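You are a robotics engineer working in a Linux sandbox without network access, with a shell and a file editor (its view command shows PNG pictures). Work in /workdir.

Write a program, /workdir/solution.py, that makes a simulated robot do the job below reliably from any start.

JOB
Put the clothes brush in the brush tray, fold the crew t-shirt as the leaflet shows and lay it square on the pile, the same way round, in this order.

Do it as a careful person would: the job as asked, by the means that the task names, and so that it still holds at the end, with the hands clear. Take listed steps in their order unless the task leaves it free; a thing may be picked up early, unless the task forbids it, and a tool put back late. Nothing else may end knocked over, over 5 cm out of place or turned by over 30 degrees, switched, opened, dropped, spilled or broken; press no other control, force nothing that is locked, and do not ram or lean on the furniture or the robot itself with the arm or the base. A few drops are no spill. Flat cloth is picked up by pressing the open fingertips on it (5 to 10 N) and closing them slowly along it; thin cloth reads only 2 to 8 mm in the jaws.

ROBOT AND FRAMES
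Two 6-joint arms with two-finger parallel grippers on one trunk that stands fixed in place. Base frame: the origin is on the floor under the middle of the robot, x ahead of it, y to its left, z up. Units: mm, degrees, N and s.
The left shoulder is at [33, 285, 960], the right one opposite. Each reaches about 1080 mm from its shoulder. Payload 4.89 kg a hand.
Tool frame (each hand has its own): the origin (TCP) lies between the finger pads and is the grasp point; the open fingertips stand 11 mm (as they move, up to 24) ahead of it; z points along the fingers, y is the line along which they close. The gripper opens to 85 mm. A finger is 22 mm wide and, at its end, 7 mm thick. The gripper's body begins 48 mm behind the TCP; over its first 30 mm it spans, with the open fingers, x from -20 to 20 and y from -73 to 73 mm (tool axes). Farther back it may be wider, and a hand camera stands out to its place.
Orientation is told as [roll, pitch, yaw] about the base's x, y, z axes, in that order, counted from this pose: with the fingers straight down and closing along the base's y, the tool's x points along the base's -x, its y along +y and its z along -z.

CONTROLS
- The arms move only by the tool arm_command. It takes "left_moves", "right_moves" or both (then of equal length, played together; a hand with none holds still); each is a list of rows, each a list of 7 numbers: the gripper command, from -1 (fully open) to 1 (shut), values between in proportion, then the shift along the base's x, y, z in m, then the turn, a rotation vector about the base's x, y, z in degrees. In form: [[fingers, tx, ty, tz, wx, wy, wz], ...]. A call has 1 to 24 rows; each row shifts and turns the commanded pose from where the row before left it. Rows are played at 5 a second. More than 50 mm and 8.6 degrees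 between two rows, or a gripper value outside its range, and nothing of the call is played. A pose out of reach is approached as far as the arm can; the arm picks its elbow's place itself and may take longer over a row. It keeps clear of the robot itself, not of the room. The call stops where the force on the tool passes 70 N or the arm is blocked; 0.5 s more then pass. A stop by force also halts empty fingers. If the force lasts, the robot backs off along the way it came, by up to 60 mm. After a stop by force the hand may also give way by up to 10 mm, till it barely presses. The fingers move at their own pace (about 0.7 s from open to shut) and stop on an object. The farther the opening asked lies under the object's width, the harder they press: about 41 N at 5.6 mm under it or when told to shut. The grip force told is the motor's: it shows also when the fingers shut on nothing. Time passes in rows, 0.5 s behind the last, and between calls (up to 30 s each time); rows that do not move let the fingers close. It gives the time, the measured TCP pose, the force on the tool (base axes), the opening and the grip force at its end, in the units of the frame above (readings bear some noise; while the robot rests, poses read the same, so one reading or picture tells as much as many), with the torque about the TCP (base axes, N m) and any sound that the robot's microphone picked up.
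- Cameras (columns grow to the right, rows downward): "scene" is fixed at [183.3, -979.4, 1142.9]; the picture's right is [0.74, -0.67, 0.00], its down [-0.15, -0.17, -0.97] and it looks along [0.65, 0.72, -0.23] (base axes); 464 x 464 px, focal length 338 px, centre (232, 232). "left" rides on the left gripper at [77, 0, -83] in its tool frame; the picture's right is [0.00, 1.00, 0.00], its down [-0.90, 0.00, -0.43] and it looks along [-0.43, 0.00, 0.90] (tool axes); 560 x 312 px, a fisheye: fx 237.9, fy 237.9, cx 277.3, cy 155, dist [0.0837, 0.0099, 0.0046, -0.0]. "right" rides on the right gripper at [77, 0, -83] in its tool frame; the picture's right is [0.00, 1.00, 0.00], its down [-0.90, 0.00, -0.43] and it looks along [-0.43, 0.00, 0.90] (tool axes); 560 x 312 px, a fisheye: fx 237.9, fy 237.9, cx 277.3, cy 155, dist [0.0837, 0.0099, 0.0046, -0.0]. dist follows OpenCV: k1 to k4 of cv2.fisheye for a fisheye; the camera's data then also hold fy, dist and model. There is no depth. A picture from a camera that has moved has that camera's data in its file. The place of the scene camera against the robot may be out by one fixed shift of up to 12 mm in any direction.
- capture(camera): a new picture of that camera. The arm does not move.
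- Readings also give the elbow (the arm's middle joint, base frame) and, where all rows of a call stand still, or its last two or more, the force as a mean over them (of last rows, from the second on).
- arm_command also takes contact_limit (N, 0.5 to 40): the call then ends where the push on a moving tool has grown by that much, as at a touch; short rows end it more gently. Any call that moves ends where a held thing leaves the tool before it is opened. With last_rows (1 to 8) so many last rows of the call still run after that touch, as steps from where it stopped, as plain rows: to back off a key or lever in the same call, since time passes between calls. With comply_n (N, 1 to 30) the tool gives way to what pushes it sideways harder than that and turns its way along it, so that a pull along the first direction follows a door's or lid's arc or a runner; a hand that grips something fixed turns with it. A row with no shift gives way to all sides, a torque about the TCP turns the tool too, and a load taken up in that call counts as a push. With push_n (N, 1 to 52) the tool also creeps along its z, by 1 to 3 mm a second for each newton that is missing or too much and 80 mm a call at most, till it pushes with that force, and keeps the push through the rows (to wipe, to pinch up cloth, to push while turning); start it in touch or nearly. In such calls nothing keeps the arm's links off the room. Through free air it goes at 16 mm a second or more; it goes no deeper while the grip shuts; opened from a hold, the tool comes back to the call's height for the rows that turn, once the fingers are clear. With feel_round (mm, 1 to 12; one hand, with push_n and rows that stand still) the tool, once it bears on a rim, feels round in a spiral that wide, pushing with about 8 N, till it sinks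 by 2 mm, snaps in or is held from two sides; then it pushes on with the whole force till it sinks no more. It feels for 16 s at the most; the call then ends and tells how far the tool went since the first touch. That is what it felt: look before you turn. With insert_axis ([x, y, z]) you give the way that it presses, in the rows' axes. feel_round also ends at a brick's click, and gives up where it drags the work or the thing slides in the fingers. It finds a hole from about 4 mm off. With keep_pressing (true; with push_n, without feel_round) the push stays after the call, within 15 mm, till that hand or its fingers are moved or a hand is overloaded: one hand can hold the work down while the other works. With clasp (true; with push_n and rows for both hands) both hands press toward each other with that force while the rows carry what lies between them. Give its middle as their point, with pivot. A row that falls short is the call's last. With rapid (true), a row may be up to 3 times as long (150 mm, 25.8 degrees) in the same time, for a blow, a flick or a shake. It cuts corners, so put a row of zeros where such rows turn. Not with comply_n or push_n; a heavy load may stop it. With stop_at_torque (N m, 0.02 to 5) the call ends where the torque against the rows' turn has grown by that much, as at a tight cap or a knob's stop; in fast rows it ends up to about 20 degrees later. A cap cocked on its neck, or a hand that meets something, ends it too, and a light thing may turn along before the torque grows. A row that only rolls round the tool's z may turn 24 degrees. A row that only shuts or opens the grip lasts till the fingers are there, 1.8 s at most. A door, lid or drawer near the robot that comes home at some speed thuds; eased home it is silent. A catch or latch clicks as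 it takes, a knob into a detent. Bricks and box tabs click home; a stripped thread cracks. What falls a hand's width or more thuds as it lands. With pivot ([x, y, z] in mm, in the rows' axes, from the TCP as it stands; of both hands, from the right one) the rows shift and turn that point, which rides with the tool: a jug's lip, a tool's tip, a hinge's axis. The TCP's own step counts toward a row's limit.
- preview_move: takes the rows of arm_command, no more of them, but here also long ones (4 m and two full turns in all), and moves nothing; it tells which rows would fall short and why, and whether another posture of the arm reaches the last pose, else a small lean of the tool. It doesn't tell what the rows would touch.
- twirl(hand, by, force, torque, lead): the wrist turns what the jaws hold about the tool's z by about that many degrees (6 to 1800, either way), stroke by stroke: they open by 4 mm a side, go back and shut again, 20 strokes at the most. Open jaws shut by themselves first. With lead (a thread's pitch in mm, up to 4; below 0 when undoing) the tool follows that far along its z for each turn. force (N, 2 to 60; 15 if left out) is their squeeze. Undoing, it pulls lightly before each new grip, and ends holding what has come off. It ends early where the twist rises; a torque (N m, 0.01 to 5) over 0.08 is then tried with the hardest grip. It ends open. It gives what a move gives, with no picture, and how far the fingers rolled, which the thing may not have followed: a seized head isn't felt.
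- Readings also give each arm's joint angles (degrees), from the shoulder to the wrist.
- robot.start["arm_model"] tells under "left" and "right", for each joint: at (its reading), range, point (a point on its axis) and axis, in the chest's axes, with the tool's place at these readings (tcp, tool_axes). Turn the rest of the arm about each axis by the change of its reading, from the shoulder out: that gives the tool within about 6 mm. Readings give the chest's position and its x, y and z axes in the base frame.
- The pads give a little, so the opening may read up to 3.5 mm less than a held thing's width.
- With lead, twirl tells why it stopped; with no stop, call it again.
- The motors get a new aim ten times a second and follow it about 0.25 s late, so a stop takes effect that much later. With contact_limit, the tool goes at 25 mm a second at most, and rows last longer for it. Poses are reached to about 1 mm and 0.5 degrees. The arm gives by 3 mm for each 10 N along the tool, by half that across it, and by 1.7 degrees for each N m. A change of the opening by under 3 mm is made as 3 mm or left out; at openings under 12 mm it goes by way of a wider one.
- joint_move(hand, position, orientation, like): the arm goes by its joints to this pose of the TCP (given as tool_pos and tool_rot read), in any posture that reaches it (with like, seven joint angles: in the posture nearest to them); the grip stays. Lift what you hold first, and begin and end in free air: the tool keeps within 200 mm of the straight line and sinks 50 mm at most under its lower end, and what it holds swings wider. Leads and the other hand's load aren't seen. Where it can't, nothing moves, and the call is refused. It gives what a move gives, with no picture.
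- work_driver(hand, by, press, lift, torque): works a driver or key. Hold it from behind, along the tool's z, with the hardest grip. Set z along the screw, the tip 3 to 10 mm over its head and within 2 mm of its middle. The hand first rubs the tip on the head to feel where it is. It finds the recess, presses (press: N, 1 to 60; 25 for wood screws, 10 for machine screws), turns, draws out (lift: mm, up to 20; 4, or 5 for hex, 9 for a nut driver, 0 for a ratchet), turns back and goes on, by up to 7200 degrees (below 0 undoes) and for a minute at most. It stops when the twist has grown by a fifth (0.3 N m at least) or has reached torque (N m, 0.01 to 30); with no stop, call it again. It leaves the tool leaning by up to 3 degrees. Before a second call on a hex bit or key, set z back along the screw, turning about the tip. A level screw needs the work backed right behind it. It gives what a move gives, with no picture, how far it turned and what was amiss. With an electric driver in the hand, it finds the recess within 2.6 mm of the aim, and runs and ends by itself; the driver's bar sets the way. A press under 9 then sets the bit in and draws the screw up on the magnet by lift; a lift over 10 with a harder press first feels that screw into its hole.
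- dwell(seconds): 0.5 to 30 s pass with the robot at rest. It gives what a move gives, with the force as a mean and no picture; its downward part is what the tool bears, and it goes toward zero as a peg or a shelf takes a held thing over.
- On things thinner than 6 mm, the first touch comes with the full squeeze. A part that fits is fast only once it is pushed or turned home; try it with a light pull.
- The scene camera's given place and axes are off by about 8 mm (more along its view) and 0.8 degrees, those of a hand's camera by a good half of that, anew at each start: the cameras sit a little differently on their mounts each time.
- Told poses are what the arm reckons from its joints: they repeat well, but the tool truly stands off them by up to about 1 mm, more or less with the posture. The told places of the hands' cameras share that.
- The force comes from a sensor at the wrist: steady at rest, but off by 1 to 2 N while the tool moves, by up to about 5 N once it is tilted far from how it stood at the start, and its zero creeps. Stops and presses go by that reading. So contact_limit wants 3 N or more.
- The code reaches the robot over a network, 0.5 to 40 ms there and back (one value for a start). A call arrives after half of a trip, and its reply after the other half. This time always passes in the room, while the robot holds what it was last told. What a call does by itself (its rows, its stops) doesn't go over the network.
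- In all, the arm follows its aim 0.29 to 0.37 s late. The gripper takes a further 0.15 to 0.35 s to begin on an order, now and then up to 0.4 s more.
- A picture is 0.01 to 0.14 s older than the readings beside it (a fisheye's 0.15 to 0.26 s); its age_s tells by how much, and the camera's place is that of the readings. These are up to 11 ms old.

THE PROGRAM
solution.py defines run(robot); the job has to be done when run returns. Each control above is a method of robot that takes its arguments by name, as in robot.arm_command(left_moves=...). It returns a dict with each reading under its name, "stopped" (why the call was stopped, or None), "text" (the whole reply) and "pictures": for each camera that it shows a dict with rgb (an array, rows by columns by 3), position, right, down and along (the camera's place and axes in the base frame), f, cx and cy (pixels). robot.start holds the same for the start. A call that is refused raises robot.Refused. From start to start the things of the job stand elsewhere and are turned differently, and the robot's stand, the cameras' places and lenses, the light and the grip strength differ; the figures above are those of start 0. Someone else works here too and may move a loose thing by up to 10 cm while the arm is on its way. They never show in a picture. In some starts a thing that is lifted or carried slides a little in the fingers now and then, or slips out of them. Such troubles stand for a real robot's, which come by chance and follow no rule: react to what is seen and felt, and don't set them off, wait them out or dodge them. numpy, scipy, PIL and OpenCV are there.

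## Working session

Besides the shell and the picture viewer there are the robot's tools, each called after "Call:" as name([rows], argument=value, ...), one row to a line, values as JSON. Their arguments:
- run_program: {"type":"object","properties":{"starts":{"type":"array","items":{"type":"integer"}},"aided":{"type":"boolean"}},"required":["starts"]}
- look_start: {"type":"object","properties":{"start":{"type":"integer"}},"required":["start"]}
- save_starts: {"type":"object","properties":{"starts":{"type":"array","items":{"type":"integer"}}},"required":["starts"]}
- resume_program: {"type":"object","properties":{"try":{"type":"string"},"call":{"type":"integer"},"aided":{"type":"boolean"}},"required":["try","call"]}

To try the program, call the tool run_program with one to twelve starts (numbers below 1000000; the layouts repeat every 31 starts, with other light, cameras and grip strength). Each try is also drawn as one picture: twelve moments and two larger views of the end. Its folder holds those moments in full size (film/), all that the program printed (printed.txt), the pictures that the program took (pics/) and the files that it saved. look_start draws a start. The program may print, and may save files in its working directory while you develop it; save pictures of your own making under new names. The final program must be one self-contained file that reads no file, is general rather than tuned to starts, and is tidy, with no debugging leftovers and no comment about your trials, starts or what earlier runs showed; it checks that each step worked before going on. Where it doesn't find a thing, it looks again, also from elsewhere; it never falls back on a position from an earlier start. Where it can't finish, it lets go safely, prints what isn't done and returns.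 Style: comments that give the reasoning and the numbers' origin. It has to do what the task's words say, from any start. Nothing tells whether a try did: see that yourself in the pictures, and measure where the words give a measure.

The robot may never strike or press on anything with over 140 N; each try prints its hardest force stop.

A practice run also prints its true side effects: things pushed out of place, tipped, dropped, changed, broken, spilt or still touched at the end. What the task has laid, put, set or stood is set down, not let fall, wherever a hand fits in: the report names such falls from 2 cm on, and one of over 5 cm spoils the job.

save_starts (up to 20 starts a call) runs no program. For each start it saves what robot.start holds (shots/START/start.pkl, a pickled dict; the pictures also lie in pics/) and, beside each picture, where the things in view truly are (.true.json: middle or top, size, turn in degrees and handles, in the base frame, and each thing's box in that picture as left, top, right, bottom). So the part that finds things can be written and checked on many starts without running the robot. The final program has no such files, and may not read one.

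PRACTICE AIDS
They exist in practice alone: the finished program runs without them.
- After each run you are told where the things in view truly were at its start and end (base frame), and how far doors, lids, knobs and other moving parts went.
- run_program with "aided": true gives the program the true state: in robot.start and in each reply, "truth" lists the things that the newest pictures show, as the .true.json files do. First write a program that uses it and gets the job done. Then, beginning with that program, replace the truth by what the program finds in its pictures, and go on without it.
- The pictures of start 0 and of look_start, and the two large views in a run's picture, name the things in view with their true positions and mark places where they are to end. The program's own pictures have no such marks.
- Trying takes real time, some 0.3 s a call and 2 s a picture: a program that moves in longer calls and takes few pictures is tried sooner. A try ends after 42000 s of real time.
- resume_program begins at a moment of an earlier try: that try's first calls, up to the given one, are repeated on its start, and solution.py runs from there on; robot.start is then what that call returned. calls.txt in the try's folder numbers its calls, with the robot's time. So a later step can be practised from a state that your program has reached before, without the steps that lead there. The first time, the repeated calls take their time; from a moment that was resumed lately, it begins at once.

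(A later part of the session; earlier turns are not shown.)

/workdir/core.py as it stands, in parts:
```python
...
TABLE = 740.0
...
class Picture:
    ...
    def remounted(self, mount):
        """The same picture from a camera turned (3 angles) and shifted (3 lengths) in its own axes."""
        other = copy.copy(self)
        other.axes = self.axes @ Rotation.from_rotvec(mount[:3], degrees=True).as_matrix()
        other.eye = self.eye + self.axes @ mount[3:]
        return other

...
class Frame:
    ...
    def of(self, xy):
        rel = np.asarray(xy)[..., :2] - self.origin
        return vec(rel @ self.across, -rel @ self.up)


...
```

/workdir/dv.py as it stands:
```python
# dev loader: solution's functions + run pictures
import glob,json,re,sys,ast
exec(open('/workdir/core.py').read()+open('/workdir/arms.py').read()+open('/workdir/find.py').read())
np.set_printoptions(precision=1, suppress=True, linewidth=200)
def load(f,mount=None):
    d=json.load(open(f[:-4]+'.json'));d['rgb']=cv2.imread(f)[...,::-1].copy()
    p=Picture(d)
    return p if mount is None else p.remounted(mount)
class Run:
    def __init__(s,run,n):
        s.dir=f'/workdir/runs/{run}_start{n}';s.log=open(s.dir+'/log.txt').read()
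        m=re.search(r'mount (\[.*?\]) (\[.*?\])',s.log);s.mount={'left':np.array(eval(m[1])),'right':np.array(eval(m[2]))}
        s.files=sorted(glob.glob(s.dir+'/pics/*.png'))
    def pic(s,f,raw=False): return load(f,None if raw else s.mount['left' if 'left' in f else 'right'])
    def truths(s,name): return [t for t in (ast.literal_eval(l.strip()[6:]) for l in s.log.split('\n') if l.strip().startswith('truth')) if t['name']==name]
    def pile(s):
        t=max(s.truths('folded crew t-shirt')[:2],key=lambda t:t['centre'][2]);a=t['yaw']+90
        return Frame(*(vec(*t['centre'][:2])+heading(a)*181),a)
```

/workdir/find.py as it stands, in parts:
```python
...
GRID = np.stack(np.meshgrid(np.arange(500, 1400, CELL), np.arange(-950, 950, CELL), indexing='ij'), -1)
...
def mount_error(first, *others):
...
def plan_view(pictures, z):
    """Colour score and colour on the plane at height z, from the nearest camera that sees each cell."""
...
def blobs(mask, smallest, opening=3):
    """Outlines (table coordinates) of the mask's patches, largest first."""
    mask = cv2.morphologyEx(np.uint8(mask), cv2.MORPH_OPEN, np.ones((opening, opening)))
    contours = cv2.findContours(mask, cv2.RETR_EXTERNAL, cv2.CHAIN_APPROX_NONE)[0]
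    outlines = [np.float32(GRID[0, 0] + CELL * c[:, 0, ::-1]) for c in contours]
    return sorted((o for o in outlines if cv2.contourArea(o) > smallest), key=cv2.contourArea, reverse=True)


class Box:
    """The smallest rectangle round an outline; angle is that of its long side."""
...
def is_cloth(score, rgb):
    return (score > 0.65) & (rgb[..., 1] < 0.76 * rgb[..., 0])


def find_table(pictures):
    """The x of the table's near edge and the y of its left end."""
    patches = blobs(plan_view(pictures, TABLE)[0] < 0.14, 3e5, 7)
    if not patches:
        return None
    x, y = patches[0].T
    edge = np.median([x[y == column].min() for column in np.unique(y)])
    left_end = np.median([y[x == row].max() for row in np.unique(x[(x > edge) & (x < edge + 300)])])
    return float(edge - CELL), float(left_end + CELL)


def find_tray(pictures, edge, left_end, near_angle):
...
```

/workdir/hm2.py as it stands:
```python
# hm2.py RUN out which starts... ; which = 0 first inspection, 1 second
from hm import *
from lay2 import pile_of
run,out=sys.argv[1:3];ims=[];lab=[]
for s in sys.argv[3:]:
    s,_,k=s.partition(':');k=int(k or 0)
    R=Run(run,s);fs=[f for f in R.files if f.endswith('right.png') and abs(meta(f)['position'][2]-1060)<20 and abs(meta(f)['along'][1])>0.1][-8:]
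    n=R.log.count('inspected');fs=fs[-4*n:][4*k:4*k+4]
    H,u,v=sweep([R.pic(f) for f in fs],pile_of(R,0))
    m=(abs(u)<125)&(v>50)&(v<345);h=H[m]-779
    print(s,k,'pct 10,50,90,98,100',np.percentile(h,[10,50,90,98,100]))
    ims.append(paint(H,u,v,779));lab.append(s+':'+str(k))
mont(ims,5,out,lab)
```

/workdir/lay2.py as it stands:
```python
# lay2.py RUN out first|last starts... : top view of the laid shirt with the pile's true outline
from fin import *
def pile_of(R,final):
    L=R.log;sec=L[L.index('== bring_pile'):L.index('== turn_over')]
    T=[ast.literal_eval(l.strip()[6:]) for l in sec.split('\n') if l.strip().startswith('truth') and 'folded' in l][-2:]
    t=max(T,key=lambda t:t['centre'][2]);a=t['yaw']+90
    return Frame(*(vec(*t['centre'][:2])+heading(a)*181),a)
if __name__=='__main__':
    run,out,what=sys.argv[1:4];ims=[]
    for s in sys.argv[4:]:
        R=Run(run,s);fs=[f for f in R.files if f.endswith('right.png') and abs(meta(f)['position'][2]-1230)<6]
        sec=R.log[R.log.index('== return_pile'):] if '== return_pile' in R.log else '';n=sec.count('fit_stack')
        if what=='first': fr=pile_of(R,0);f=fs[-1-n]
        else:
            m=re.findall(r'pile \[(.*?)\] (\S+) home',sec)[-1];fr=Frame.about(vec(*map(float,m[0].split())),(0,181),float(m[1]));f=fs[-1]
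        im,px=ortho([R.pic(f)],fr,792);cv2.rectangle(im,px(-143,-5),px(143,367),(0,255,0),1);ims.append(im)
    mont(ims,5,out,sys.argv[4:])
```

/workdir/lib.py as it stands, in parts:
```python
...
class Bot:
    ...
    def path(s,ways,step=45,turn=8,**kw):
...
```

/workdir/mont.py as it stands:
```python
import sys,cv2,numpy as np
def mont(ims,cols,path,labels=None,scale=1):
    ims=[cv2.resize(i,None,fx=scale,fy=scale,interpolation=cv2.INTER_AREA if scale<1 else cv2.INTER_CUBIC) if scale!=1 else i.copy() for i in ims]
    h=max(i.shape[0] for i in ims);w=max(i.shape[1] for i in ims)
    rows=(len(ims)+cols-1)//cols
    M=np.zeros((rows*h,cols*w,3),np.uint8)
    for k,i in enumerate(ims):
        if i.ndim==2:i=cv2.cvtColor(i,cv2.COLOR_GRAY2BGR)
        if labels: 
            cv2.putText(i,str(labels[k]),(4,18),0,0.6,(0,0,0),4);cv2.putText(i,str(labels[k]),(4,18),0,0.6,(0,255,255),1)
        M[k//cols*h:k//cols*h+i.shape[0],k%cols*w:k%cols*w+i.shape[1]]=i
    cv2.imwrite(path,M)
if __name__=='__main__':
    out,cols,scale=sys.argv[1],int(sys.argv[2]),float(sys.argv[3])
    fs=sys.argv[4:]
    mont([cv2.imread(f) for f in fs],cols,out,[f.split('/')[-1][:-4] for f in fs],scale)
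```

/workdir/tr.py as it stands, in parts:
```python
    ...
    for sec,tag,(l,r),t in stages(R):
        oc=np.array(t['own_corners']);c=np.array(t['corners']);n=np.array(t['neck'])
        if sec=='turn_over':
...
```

View /tmp/a.png

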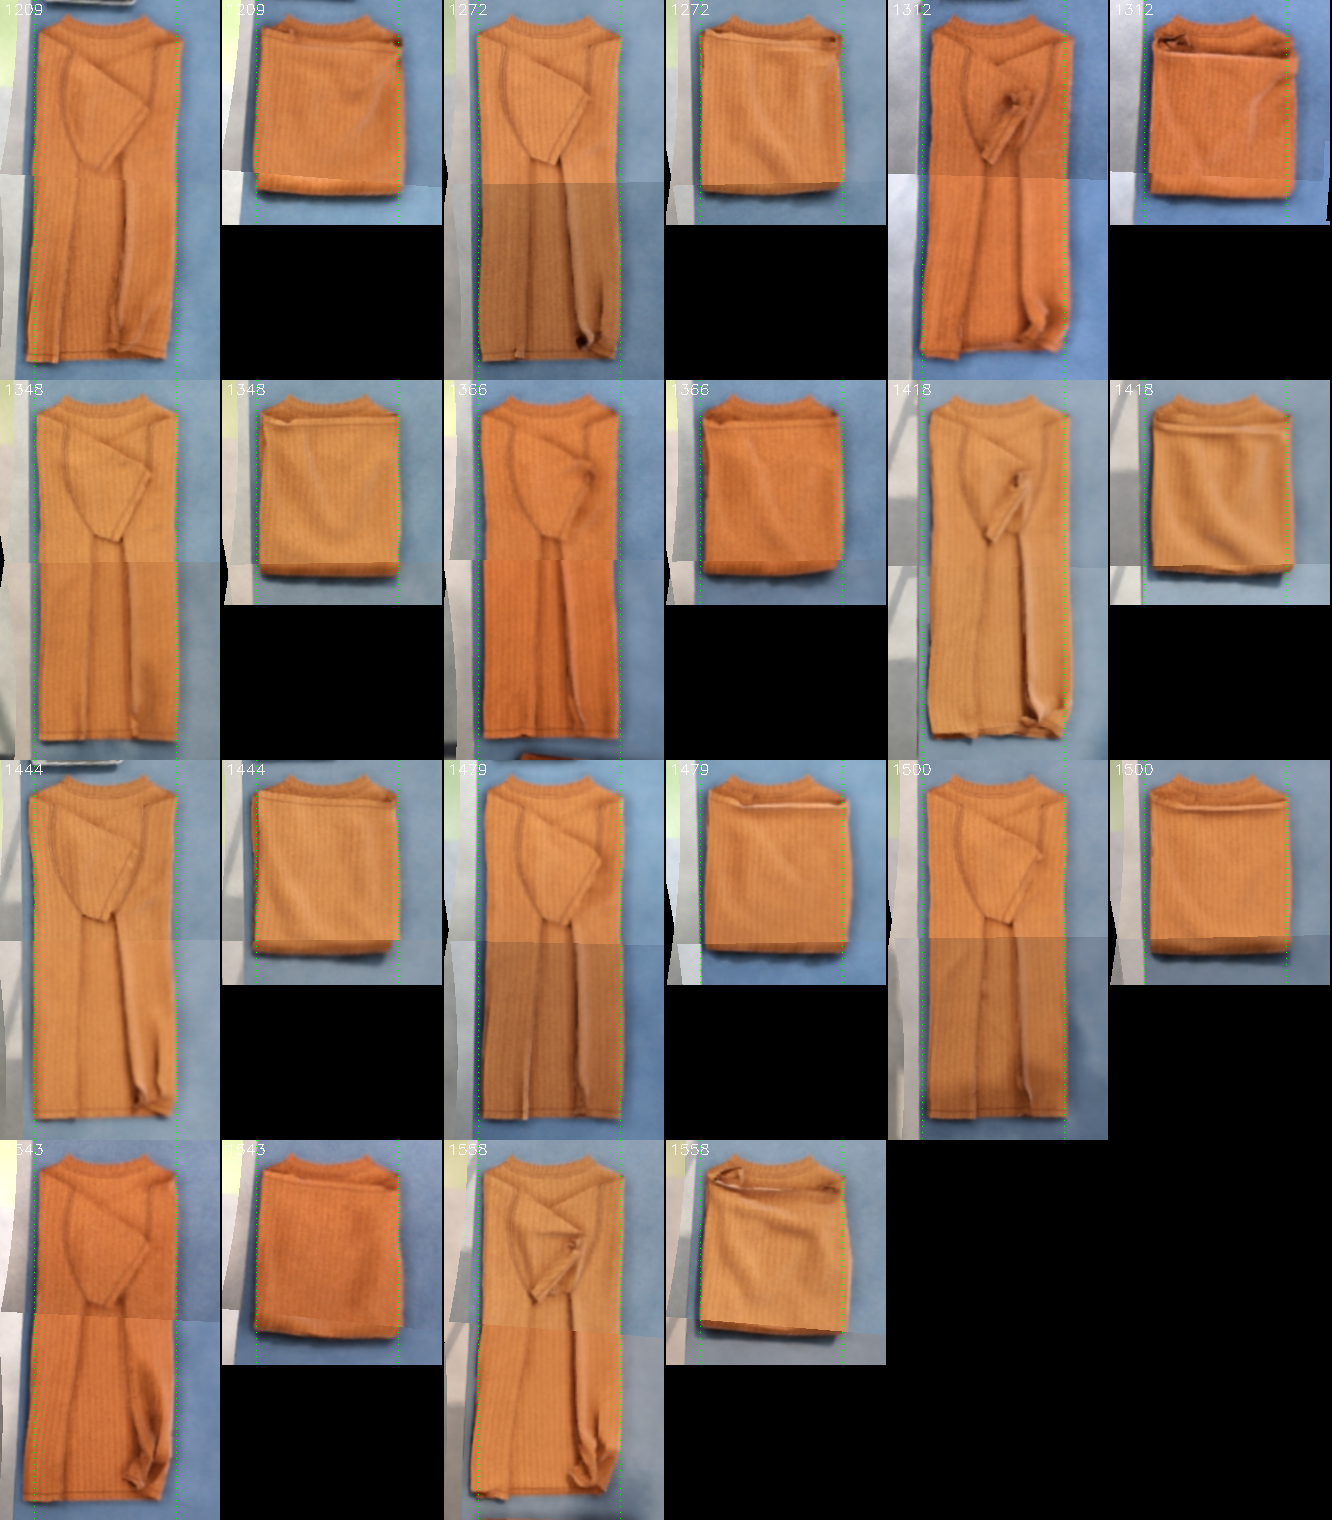

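View /tmp/b.png

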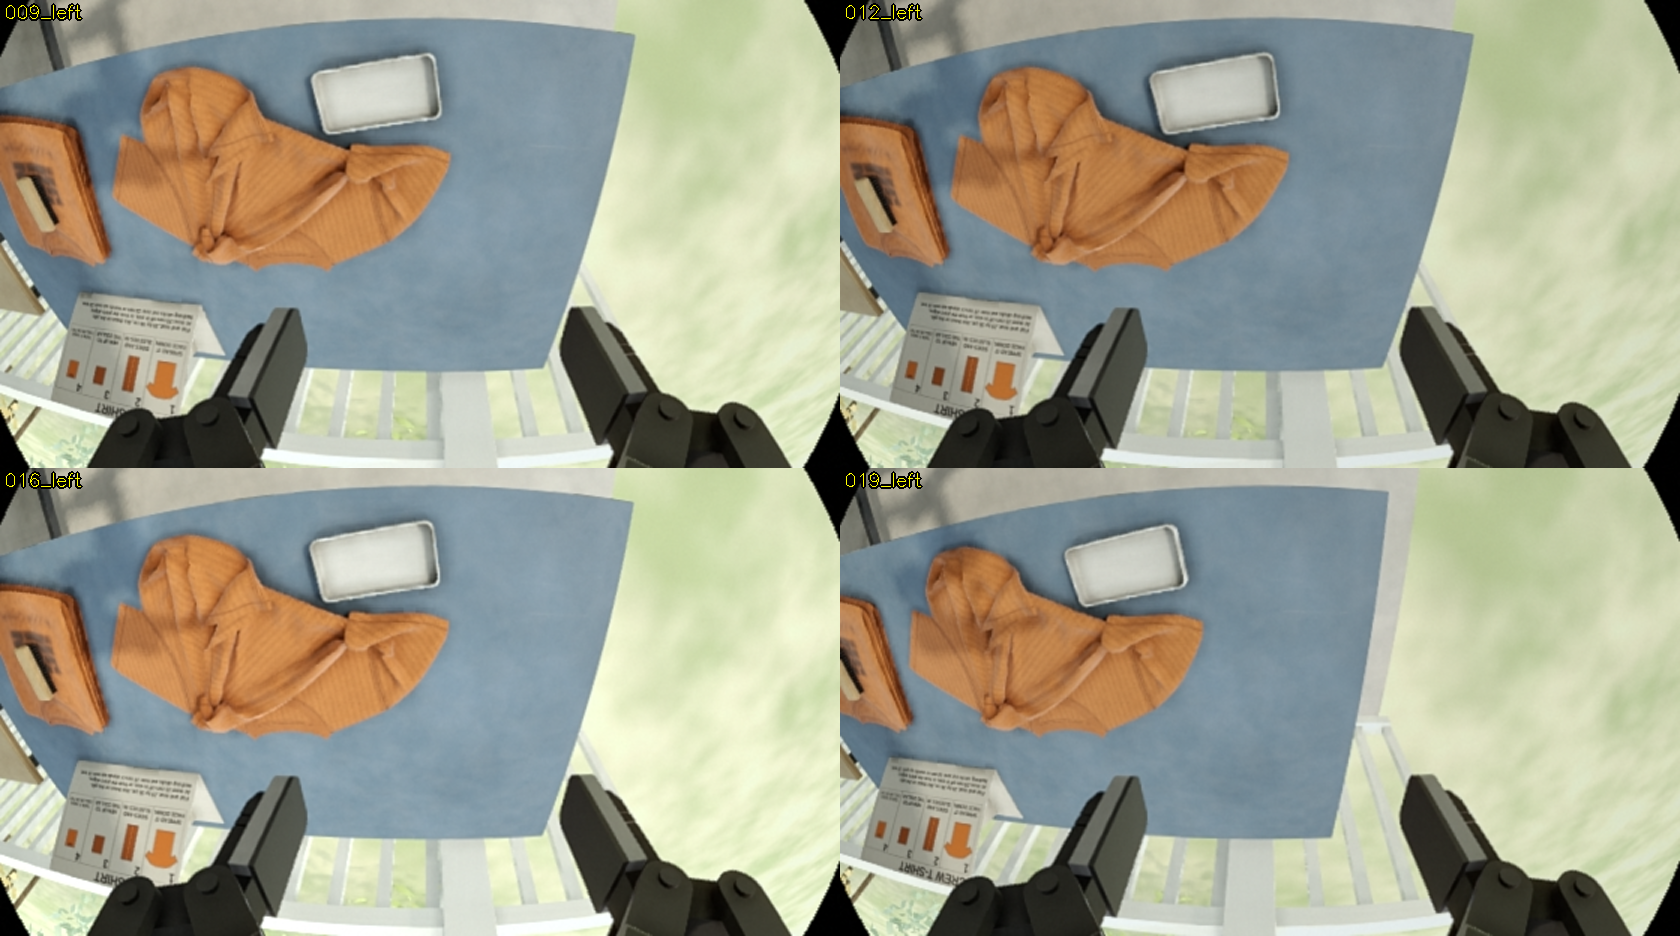

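```bash
cd /workdir && cat > /tmp/t1.py <<'EOF'
import sys; sys.path.insert(0,'/workdir')
from dv import *
from mont import mont
d='/workdir/runs/026_start1244/pics/'
P=lambda n:load(glob.glob(d+n+'_*.png')[0])
ml=mount_error(P('009'),P('002'),P('006'));mr=mount_error(P('010'),P('003'),P('007'));print(ml,mr)
pics=[P('016').remounted(ml),P('017').remounted(mr)]
e,l=find_table(pics);print(e,l)
score,rgb=plan_view(pics,TABLE+15)
pale = (score > 0.16) & ~is_cloth(score, rgb) & (GRID[..., 0] > e + 8) & (GRID[..., 1] < l - 14)
pale &= rgb[..., 2] > 0.45 * np.median(rgb[score < 0.14][:, 2])
for o in blobs(cv2.morphologyEx(np.uint8(pale), cv2.MORPH_CLOSE, np.ones((5, 5))), 8000, 7):
    b=Box(o,90);print(b.centre,b.size,b.filled)
cv2.imwrite('/tmp/b.png',np.vstack([np.uint8(np.clip(np.nan_to_num(score),0,1)*255),np.uint8(pale*255)]))
EOF
python /tmp/t1.py
```

```text
[-0.1 -0.6  0.1 -4.   1.1  2.2] [ 0.4  0.3  0.4 -3.4  2.7  3.3]
602.0 -190.0
[1005. -578.] [788. 746.] 0.4234351129373311
```

View /tmp/b.png

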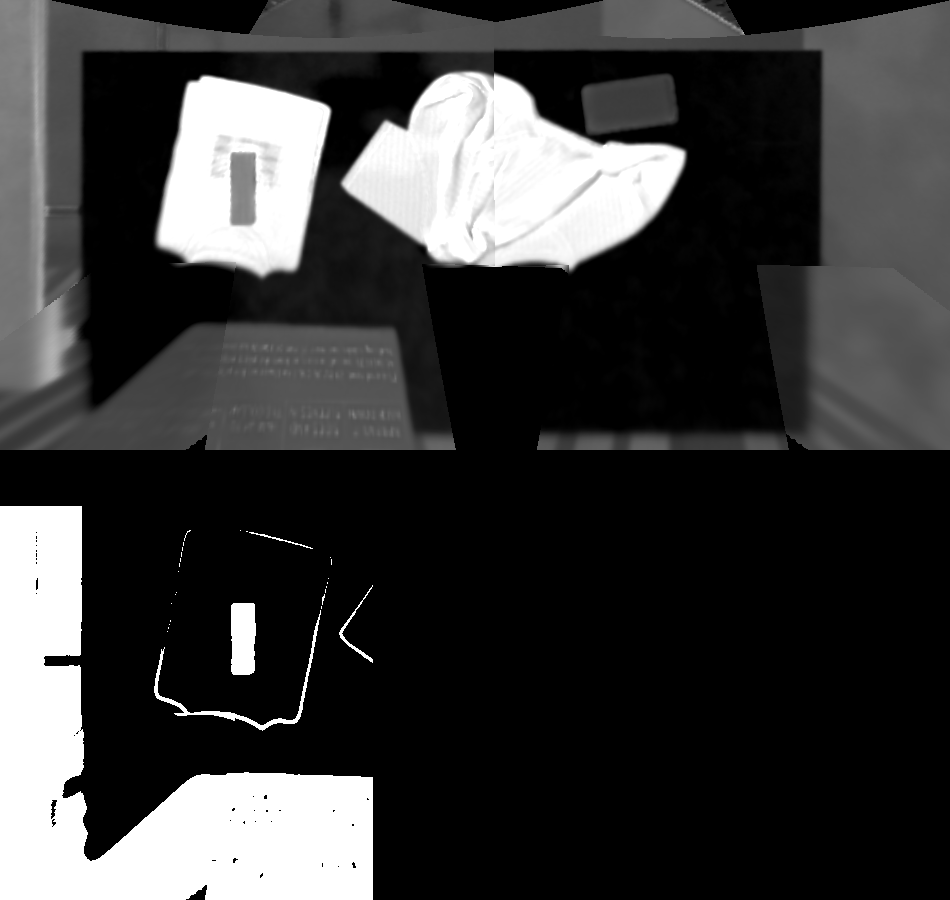

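```bash
cd /workdir && python - <<'EOF'
s=open('find.py').read()
s=s.replace('''    patches = blobs(plan_view(pictures, TABLE)[0] < 0.14, 3e5, 7)
''','''    score, rgb = plan_view(pictures, TABLE)
    top = cv2.morphologyEx(np.uint8((score < 0.14) | is_cloth(score, rgb)), cv2.MORPH_OPEN, np.ones((3, 3)))
    patches = blobs(cv2.morphologyEx(top, cv2.MORPH_CLOSE, np.ones((11, 11))), 5e5, 7)
''')
open('find.py','w').write(s)
EOF
cat > /tmp/t2.py <<'EOF'
import sys; sys.path.insert(0,'/workdir')
from dv import *
DY={0:(0,7,18,25),50:(4,9,19,20,22,28,29),100:(1,3,5,10,12,14,16,30),150:(6,13,15,17,24,26,27),200:(2,8,11,21,23)}
res=[]
for d in sorted(glob.glob('/workdir/runs/02[126]_start*')+glob.glob('/workdir/runs/019_start*')):
    n=int(d.split('start')[1]);L=n%31;dy=[k for k in DY if L in DY[k]][0];dx=50*(L in(10,6,13,27,23))
    try: R=Run(d.split('/')[-1][:3],n);mt=R.mount
    except Exception: mt={'left':np.zeros(6),'right':np.zeros(6)}
    fs=[f for f in sorted(glob.glob(d+'/pics/*.png')) if '000_' not in f][6:8]
    pics=[load(f,mt['left' if 'left' in f else 'right']) for f in fs]
    e,l=find_table(pics);t=find_tray(pics,e,l,90)
    res.append((e-600-dx,l-650-dy))
    if t is None or abs(res[-1][0])>5 or abs(res[-1][1])>8: print(d,res[-1],t)
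res=np.array(res);print(len(res),res.min(0),res.max(0),res.mean(0))
EOF
python /tmp/t2.py; cat hm.py; python hm2.py 026 /tmp/a.png 1209 1272 1312 1348 1366 1418 1444 1479 1500 1543 1558
```

```text
/workdir/runs/019_start271 (0.0, -10.0) <dv.Box object at 0x7f4d50b45f40>
/workdir/runs/026_start1244 (0.0, 12.0) <dv.Box object at 0x7f4d50d49b00>
48 [ -2. -10.] [ 4. 12.] [ 0.1 -3.2]
# height map by plane sweep (dev)
from fin import *
def sweep(pics,fr,z0=738,z1=845,mm=3.0,box=(-210,210,-70,430)):
    u,v=np.meshgrid(np.arange(box[0],box[1],mm/2),np.arange(box[2],box[3],mm/2));xy=fr(u,v);zs=np.arange(z0,z1,2.0);C=[]
    G=[np.log(p.data['rgb'].astype(np.float32).sum(-1)+40) for p in pics]
    for z in zs:
        P=at(xy,z);V=[];OK=[]
        for p,g in zip(pics,G):
            s=p.sample(g,P);ok=unhidden(p,P)&np.isfinite(s);s=np.where(np.isfinite(s),s,np.nanmean(s))
            d=cv2.GaussianBlur(s,(0,0),1)-cv2.GaussianBlur(s,(0,0),7);d/=np.sqrt(cv2.GaussianBlur(d*d,(0,0),6)+1e-4)
            V.append(d*ok);OK.append(ok)
        V=np.array(V);n=np.sum(OK,0);c=(V.sum(0)**2-(V**2).sum(0))/np.maximum(n*(n-1),1)
        C.append(cv2.GaussianBlur(c.astype(np.float32),(0,0),4)[::2,::2])
    C=1-np.array(C).transpose(1,2,0);S=0;pen=np.minimum(0.035*abs(zs[:,None]-zs)/2*(1+abs(zs[:,None]-zs)/8),0.8)
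    for tr in (0,1):
        for fl in (1,-1):
            A=(C.transpose(1,0,2) if tr else C)[::fl].copy()
            for i in range(1,len(A)):
                m=(A[i-1][:,None,:]+pen).min(-1);A[i]+=m-m.min(-1,keepdims=True)
            A=A[::fl];S=S+(A.transpose(1,0,2) if tr else A)
    return cv2.medianBlur(zs[S.argmin(-1)].astype(np.float32),5),u[::2,::2],v[::2,::2]
def paint(H,u,v,base):
    im=cv2.applyColorMap(np.uint8(np.clip((H-base+5)/60*255,0,255)),cv2.COLORMAP_TURBO);k=2.6;im=cv2.resize(im,None,fx=k,fy=k,interpolation=cv2.INTER_NEAREST)
    px=lambda a,b:(int((a-u[0,0])/3*k),int((b-v[0,0])/3*k))
    cv2.rectangle(im,px(-143,-5),px(143,367),(255,255,255),1)
    for a in (-120,-60,0,60,120):
        for b in (50,110,170,230,290,340):
            h=H[int((b-v[0,0])/3),int((a-u[0,0])/3)]-base;x,y=px(a,b);cv2.putText(im,'%d'%h,(x-9,y+4),0,0.45,(0,0,0),1)
    return im
if __name__=='__main__':
    run,out,n=sys.argv[1:4];ims=[]
    for s in sys.argv[4:]:
        R=Run(run,s);fs=[f for f in R.files if 'scene' not in f][-int(n):]
        ims.append(paint(*sweep([R.pic(f) for f in fs],lastpile(R)),779))
    mont(ims,5,out,sys.argv[4:])
1209 0 pct 10,50,90,98,100 [-3. 23. 31. 35. 53.]
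1272 0 pct 10,50,90,98,100 [-3. 23. 35. 41. 61.]
1312 0 pct 10,50,90,98,100 [-9. 23. 33. 45. 61.]
1348 0 pct 10,50,90,98,100 [-27.   21.   31.   43.7  65. ]
1366 0 pct 10,50,90,98,100 [-25.  21.  33.  37.  59.]
1418 0 pct 10,50,90,98,100 [-25.  25.  35.  55.  65.]
1444 0 pct 10,50,90,98,100 [-2.4 25.  37.  51.  65. ]
1479 0 pct 10,50,90,98,100 [-13.  21.  33.  59.  65.]
1500 0 pct 10,50,90,98,100 [-23.  21.  31.  53.  65.]
1543 0 pct 10,50,90,98,100 [-5. 21. 33. 43. 65.]
1558 0 pct 10,50,90,98,100 [-5. 23. 33. 37. 63.]
```

View /tmp/a.png

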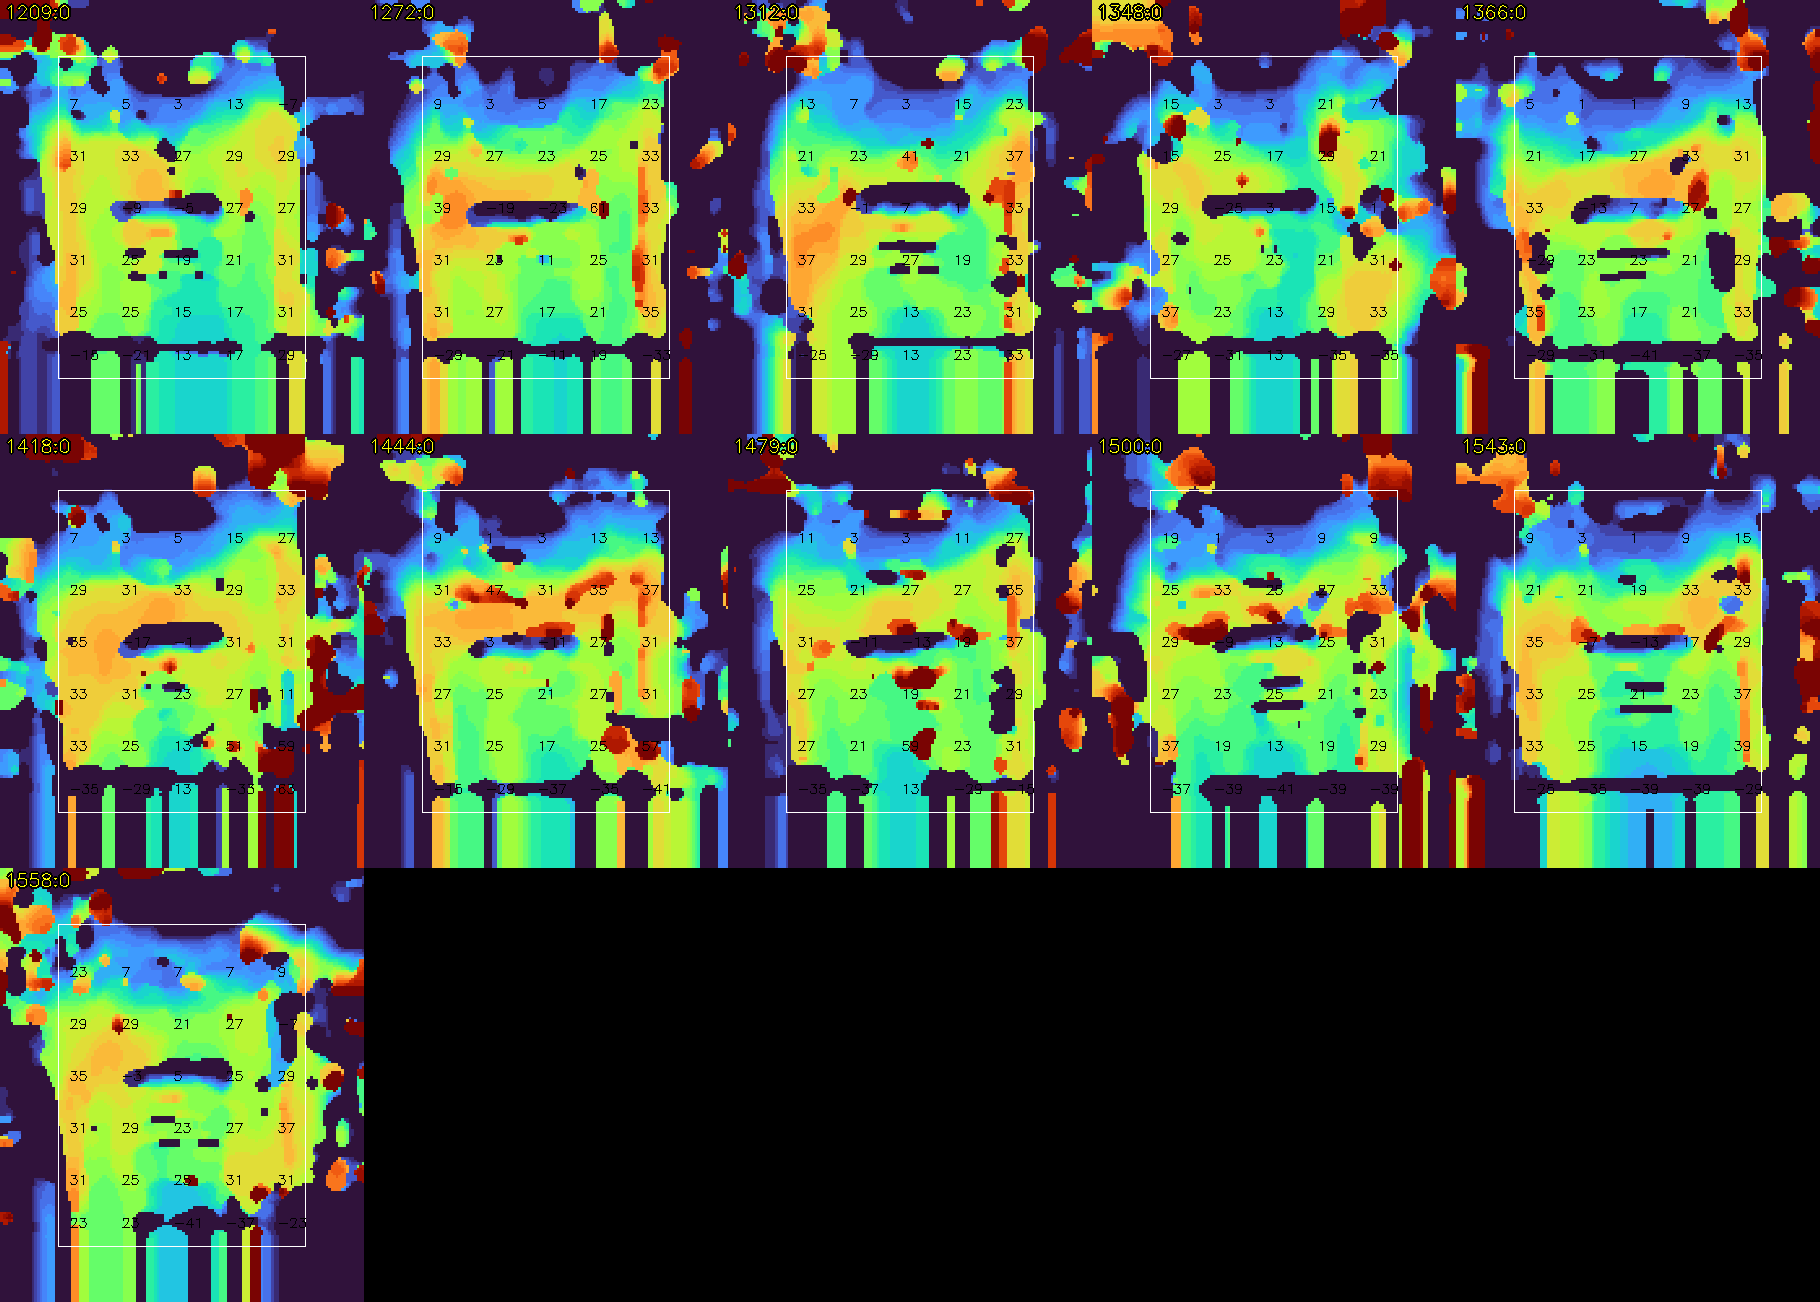

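```bash
cd /workdir && cat > score.py <<'EOF'
# score.py RUN starts... : truth of the laid shirt in the (true) pile's frame
from lay2 import *
for s in sys.argv[2:]:
    R=Run(sys.argv[1],s);fr=pile_of(R,0);L=R.log;sec=L[L.index('== turn_over'):L.index('== return_pile')]
    T=[ast.literal_eval(l.strip()[6:]) for l in sec.split('\n') if l.strip().startswith('truth') and 'orange' in l][-1]
    o=lambda P:' '.join('(%4.0f %3.0f %2.0f)'%(*fr.of(p),p[2]-779) for p in P)
    C=sorted(T['corners'],key=lambda p:(fr.of(p)[1]>180,fr.of(p)[0]))
    print(s,'top',T['top_z']-779,'C',o(C),'own',o(T['own_corners']),'neck',o([T['neck']]))
EOF
python score.py 026 1209 1272 1312 1348 1366 1418 1444 1479 1500 1543 1558; python lay2.py 026 /tmp/a.png first 1209 1272 1312 1348 1366 1418 1444 1479 1500 1543; tail -22 runs/026_start1558/log.txt | cut -c1-200
```

```text
1209 top 35.0 C (-150  43  5) ( 120  36 10) (-140 373 26) ( 141 362 23) own ( -55  91 11) ( 119  52 11) ( -58 163 10) ( -24 113 18) neck ( -14  26  2)
1272 top 37.0 C (-159  54 -7) ( 127  42  9) (-128 385 11) ( 131 362 14) own ( -92  94  6) ( 106  62 12) ( -27 162  5) (  -7 117 14) neck ( -29  30  2)
1312 top 38.0 C (-153  43 -1) ( 129  30  9) (-131 376 22) ( 137 364 12) own ( -82 109 13) (  93  70  7) ( -25 145  6) (  16 106 13) neck (   4  20  2)
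1348 top 34.0 C (-158  48  0) ( 197  57 -30) (-127 375 22) ( 122 345 19) own ( -97  76  6) ( 123  67  2) ( 100  37  5) (   3 121 13) neck ( -28  21  2)
1366 top 37.0 C (-164  57  3) ( 126  37  1) (-120 385 16) ( 128 368 18) own (-125  82  5) (  77  75 10) ( -16 138  9) (  -6 120 20) neck ( -18  28  2)
1418 top 37.0 C (-157  57 -8) ( 119  30 10) (-126 388 31) ( 140 358 19) own ( -78 101  9) (  66  52  7) ( -33 143  5) ( -22 113 19) neck ( -16  27  2)
1444 top 35.0 C (-154  48 -3) ( 126  38  5) (-123 384 24) ( 135 354 25) own ( -96  90  9) (  81  63  5) ( -23 134  7) (  -1 117 22) neck ( -33  31  2)
1479 top 34.0 C (-152  49 -3) ( 129  32 13) (-131 381 29) ( 131 362 17) own ( -75  85  7) (  85  48  3) ( -53 146  7) (  -4 114 21) neck (  -6  24  2)
1500 top 37.0 C (-156  50 -2) ( 127  27 11) (-125 380 23) ( 136 364 17) own ( -70  97  7) (  61  64  3) ( -19 139 19) (  -3 111 10) neck ( -10  23  2)
1543 top 40.0 C (-151  44 15) ( 132  37  7) (-131 381 28) ( 146 358 11) own ( -93  96  7) ( 105  67  6) ( -16 143  6) (  17 116 17) neck (  -4  26  2)
1558 top 34.0 C (-148  47 -2) ( 134  36 11) (-132 377 28) ( 139 359  9) own ( -91  82 13) (  75  56  7) ( -52 164  6) ( -16 107  6) neck (  -3  24  2)
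  print at [-0.  2.] -1.0
  measured t=268.4 real=6987 l:[ 561.4  558.5 1079. ] F[-0.2, 0.4, 0.0] gap 85.2/0.1 r:[ 733.4  -77.8 1112.8] F[-0.1, 0.2, -0.1] gap 85.2/0.1 
   truth {'name': 'orange crew t-shirt', 'centre': [761.0, -63.0, 791.0], 'corners': [[632.0, -226.0, 788.0], [952.0, -181.0, 790.0], [907.0, 97.0, 777.0], [581.0, 41.0, 807.0]], 'top_z': 813.0, 'own_
inspected 276.0
== return_pile
  stroke side -90 slant 0.03 aside -1 way [  28. -246.] spin -4.7
  pushed t=282.8 real=7216 l:[ 561.3  558.3 1079. ] F[-0.2, -0.1, -0.2] gap 85.2/0.1 r:[ 803.9 -162.8  731.7] F[-0.6, 1.0, 0.6] gap 85.2/0.1 
  fit_stack [1000.7 -302.1    3.9  148.8  139.5 -159.2 -146.   374.1  377.1] 0.88
print [ 820.9 -314.1] 2.1162979754780302 match 0.86
   truth {'name': 'orange crew t-shirt', 'centre': [793.0, -308.0, 791.0], 'corners': [[653.0, -463.0, 788.0], [976.0, -438.0, 790.0], [948.0, -159.0, 776.0], [620.0, -192.0, 806.0]], 'top_z': 813.0, 
   truth {'name': 'folded crew t-shirt', 'centre': [823.0, -313.0, 769.0], 'size': [286.0, 372.0, 20.0], 'yaw': -87.0, 'tilt': 0, 'foot_top_z': [760.0, 779.0]}
   truth {'name': 'folded crew t-shirt', 'centre': [826.0, -309.0, 749.0], 'size': [286.0, 372.0, 20.0], 'yaw': -88.0, 'tilt': 0, 'foot_top_z': [736.0, 762.0]}
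pile [ 822.9 -313.8] 3.1162979754780302 home [ 818.9 -314.1] 2.6162979754780302
returned t=287.4 real=7278 l:[ 561.3  558.2 1079.1] F[-0.2, -0.2, -0.2] gap 85.2/0.2 r:[ 800.  -313.  1112.6] F[0.3, -0.1, -0.4] gap 85.2/0.1 
   truth {'name': 'orange crew t-shirt', 'centre': [793.0, -308.0, 791.0], 'corners': [[653.0, -463.0, 788.0], [976.0, -438.0, 790.0], [948.0, -159.0, 776.0], [620.0, -192.0, 806.0]], 'top_z': 813.0, 
tray [715. 790.] 180.0 [184.  95.] brush (array([727.8, 788. , 775. ]), -3.366455078125)
   truth {'name': 'clothes brush', 'centre': [726.0, 791.0, 760.0], 'size': [42.0, 130.0, 33.0], 'yaw': -93.0, 'tilt': 0, 'foot_top_z': [744.0, 777.0]}
   truth {'name': 'brush tray', 'centre': [714.0, 792.0, 751.0], 'size': [95.0, 180.0, 22.0], 'yaw': 90.0, 'tilt': 0, 'foot_top_z': [740.0, 762.0]}
tray grip t=296.5 real=7305 l:[625.8 789.2 748.7] F[-0.3, 0.1, 0.2] gap 2.8/21.4 r:[ 800.1 -312.8 1112.6] F[0.3, -0.7, -0.1] gap 85.2/0.1 
tray [692.5 403. ] 87.51044464111328 [186.2  98.9] brush (array([696.4, 390.8, 775. ]), 88.69805145263672)
   truth {'name': 'clothes brush', 'centre': [697.0, 397.0, 760.0], 'size': [42.0, 130.0, 33.0], 'yaw': 179.0, 'tilt': 0, 'foot_top_z': [744.0, 777.0]}
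   truth {'name': 'brush tray', 'centre': [692.0, 405.0, 751.0], 'size': [95.0, 180.0, 22.0], 'yaw': -2.0, 'tilt': 0, 'foot_top_z': [740.0, 762.0]}
```

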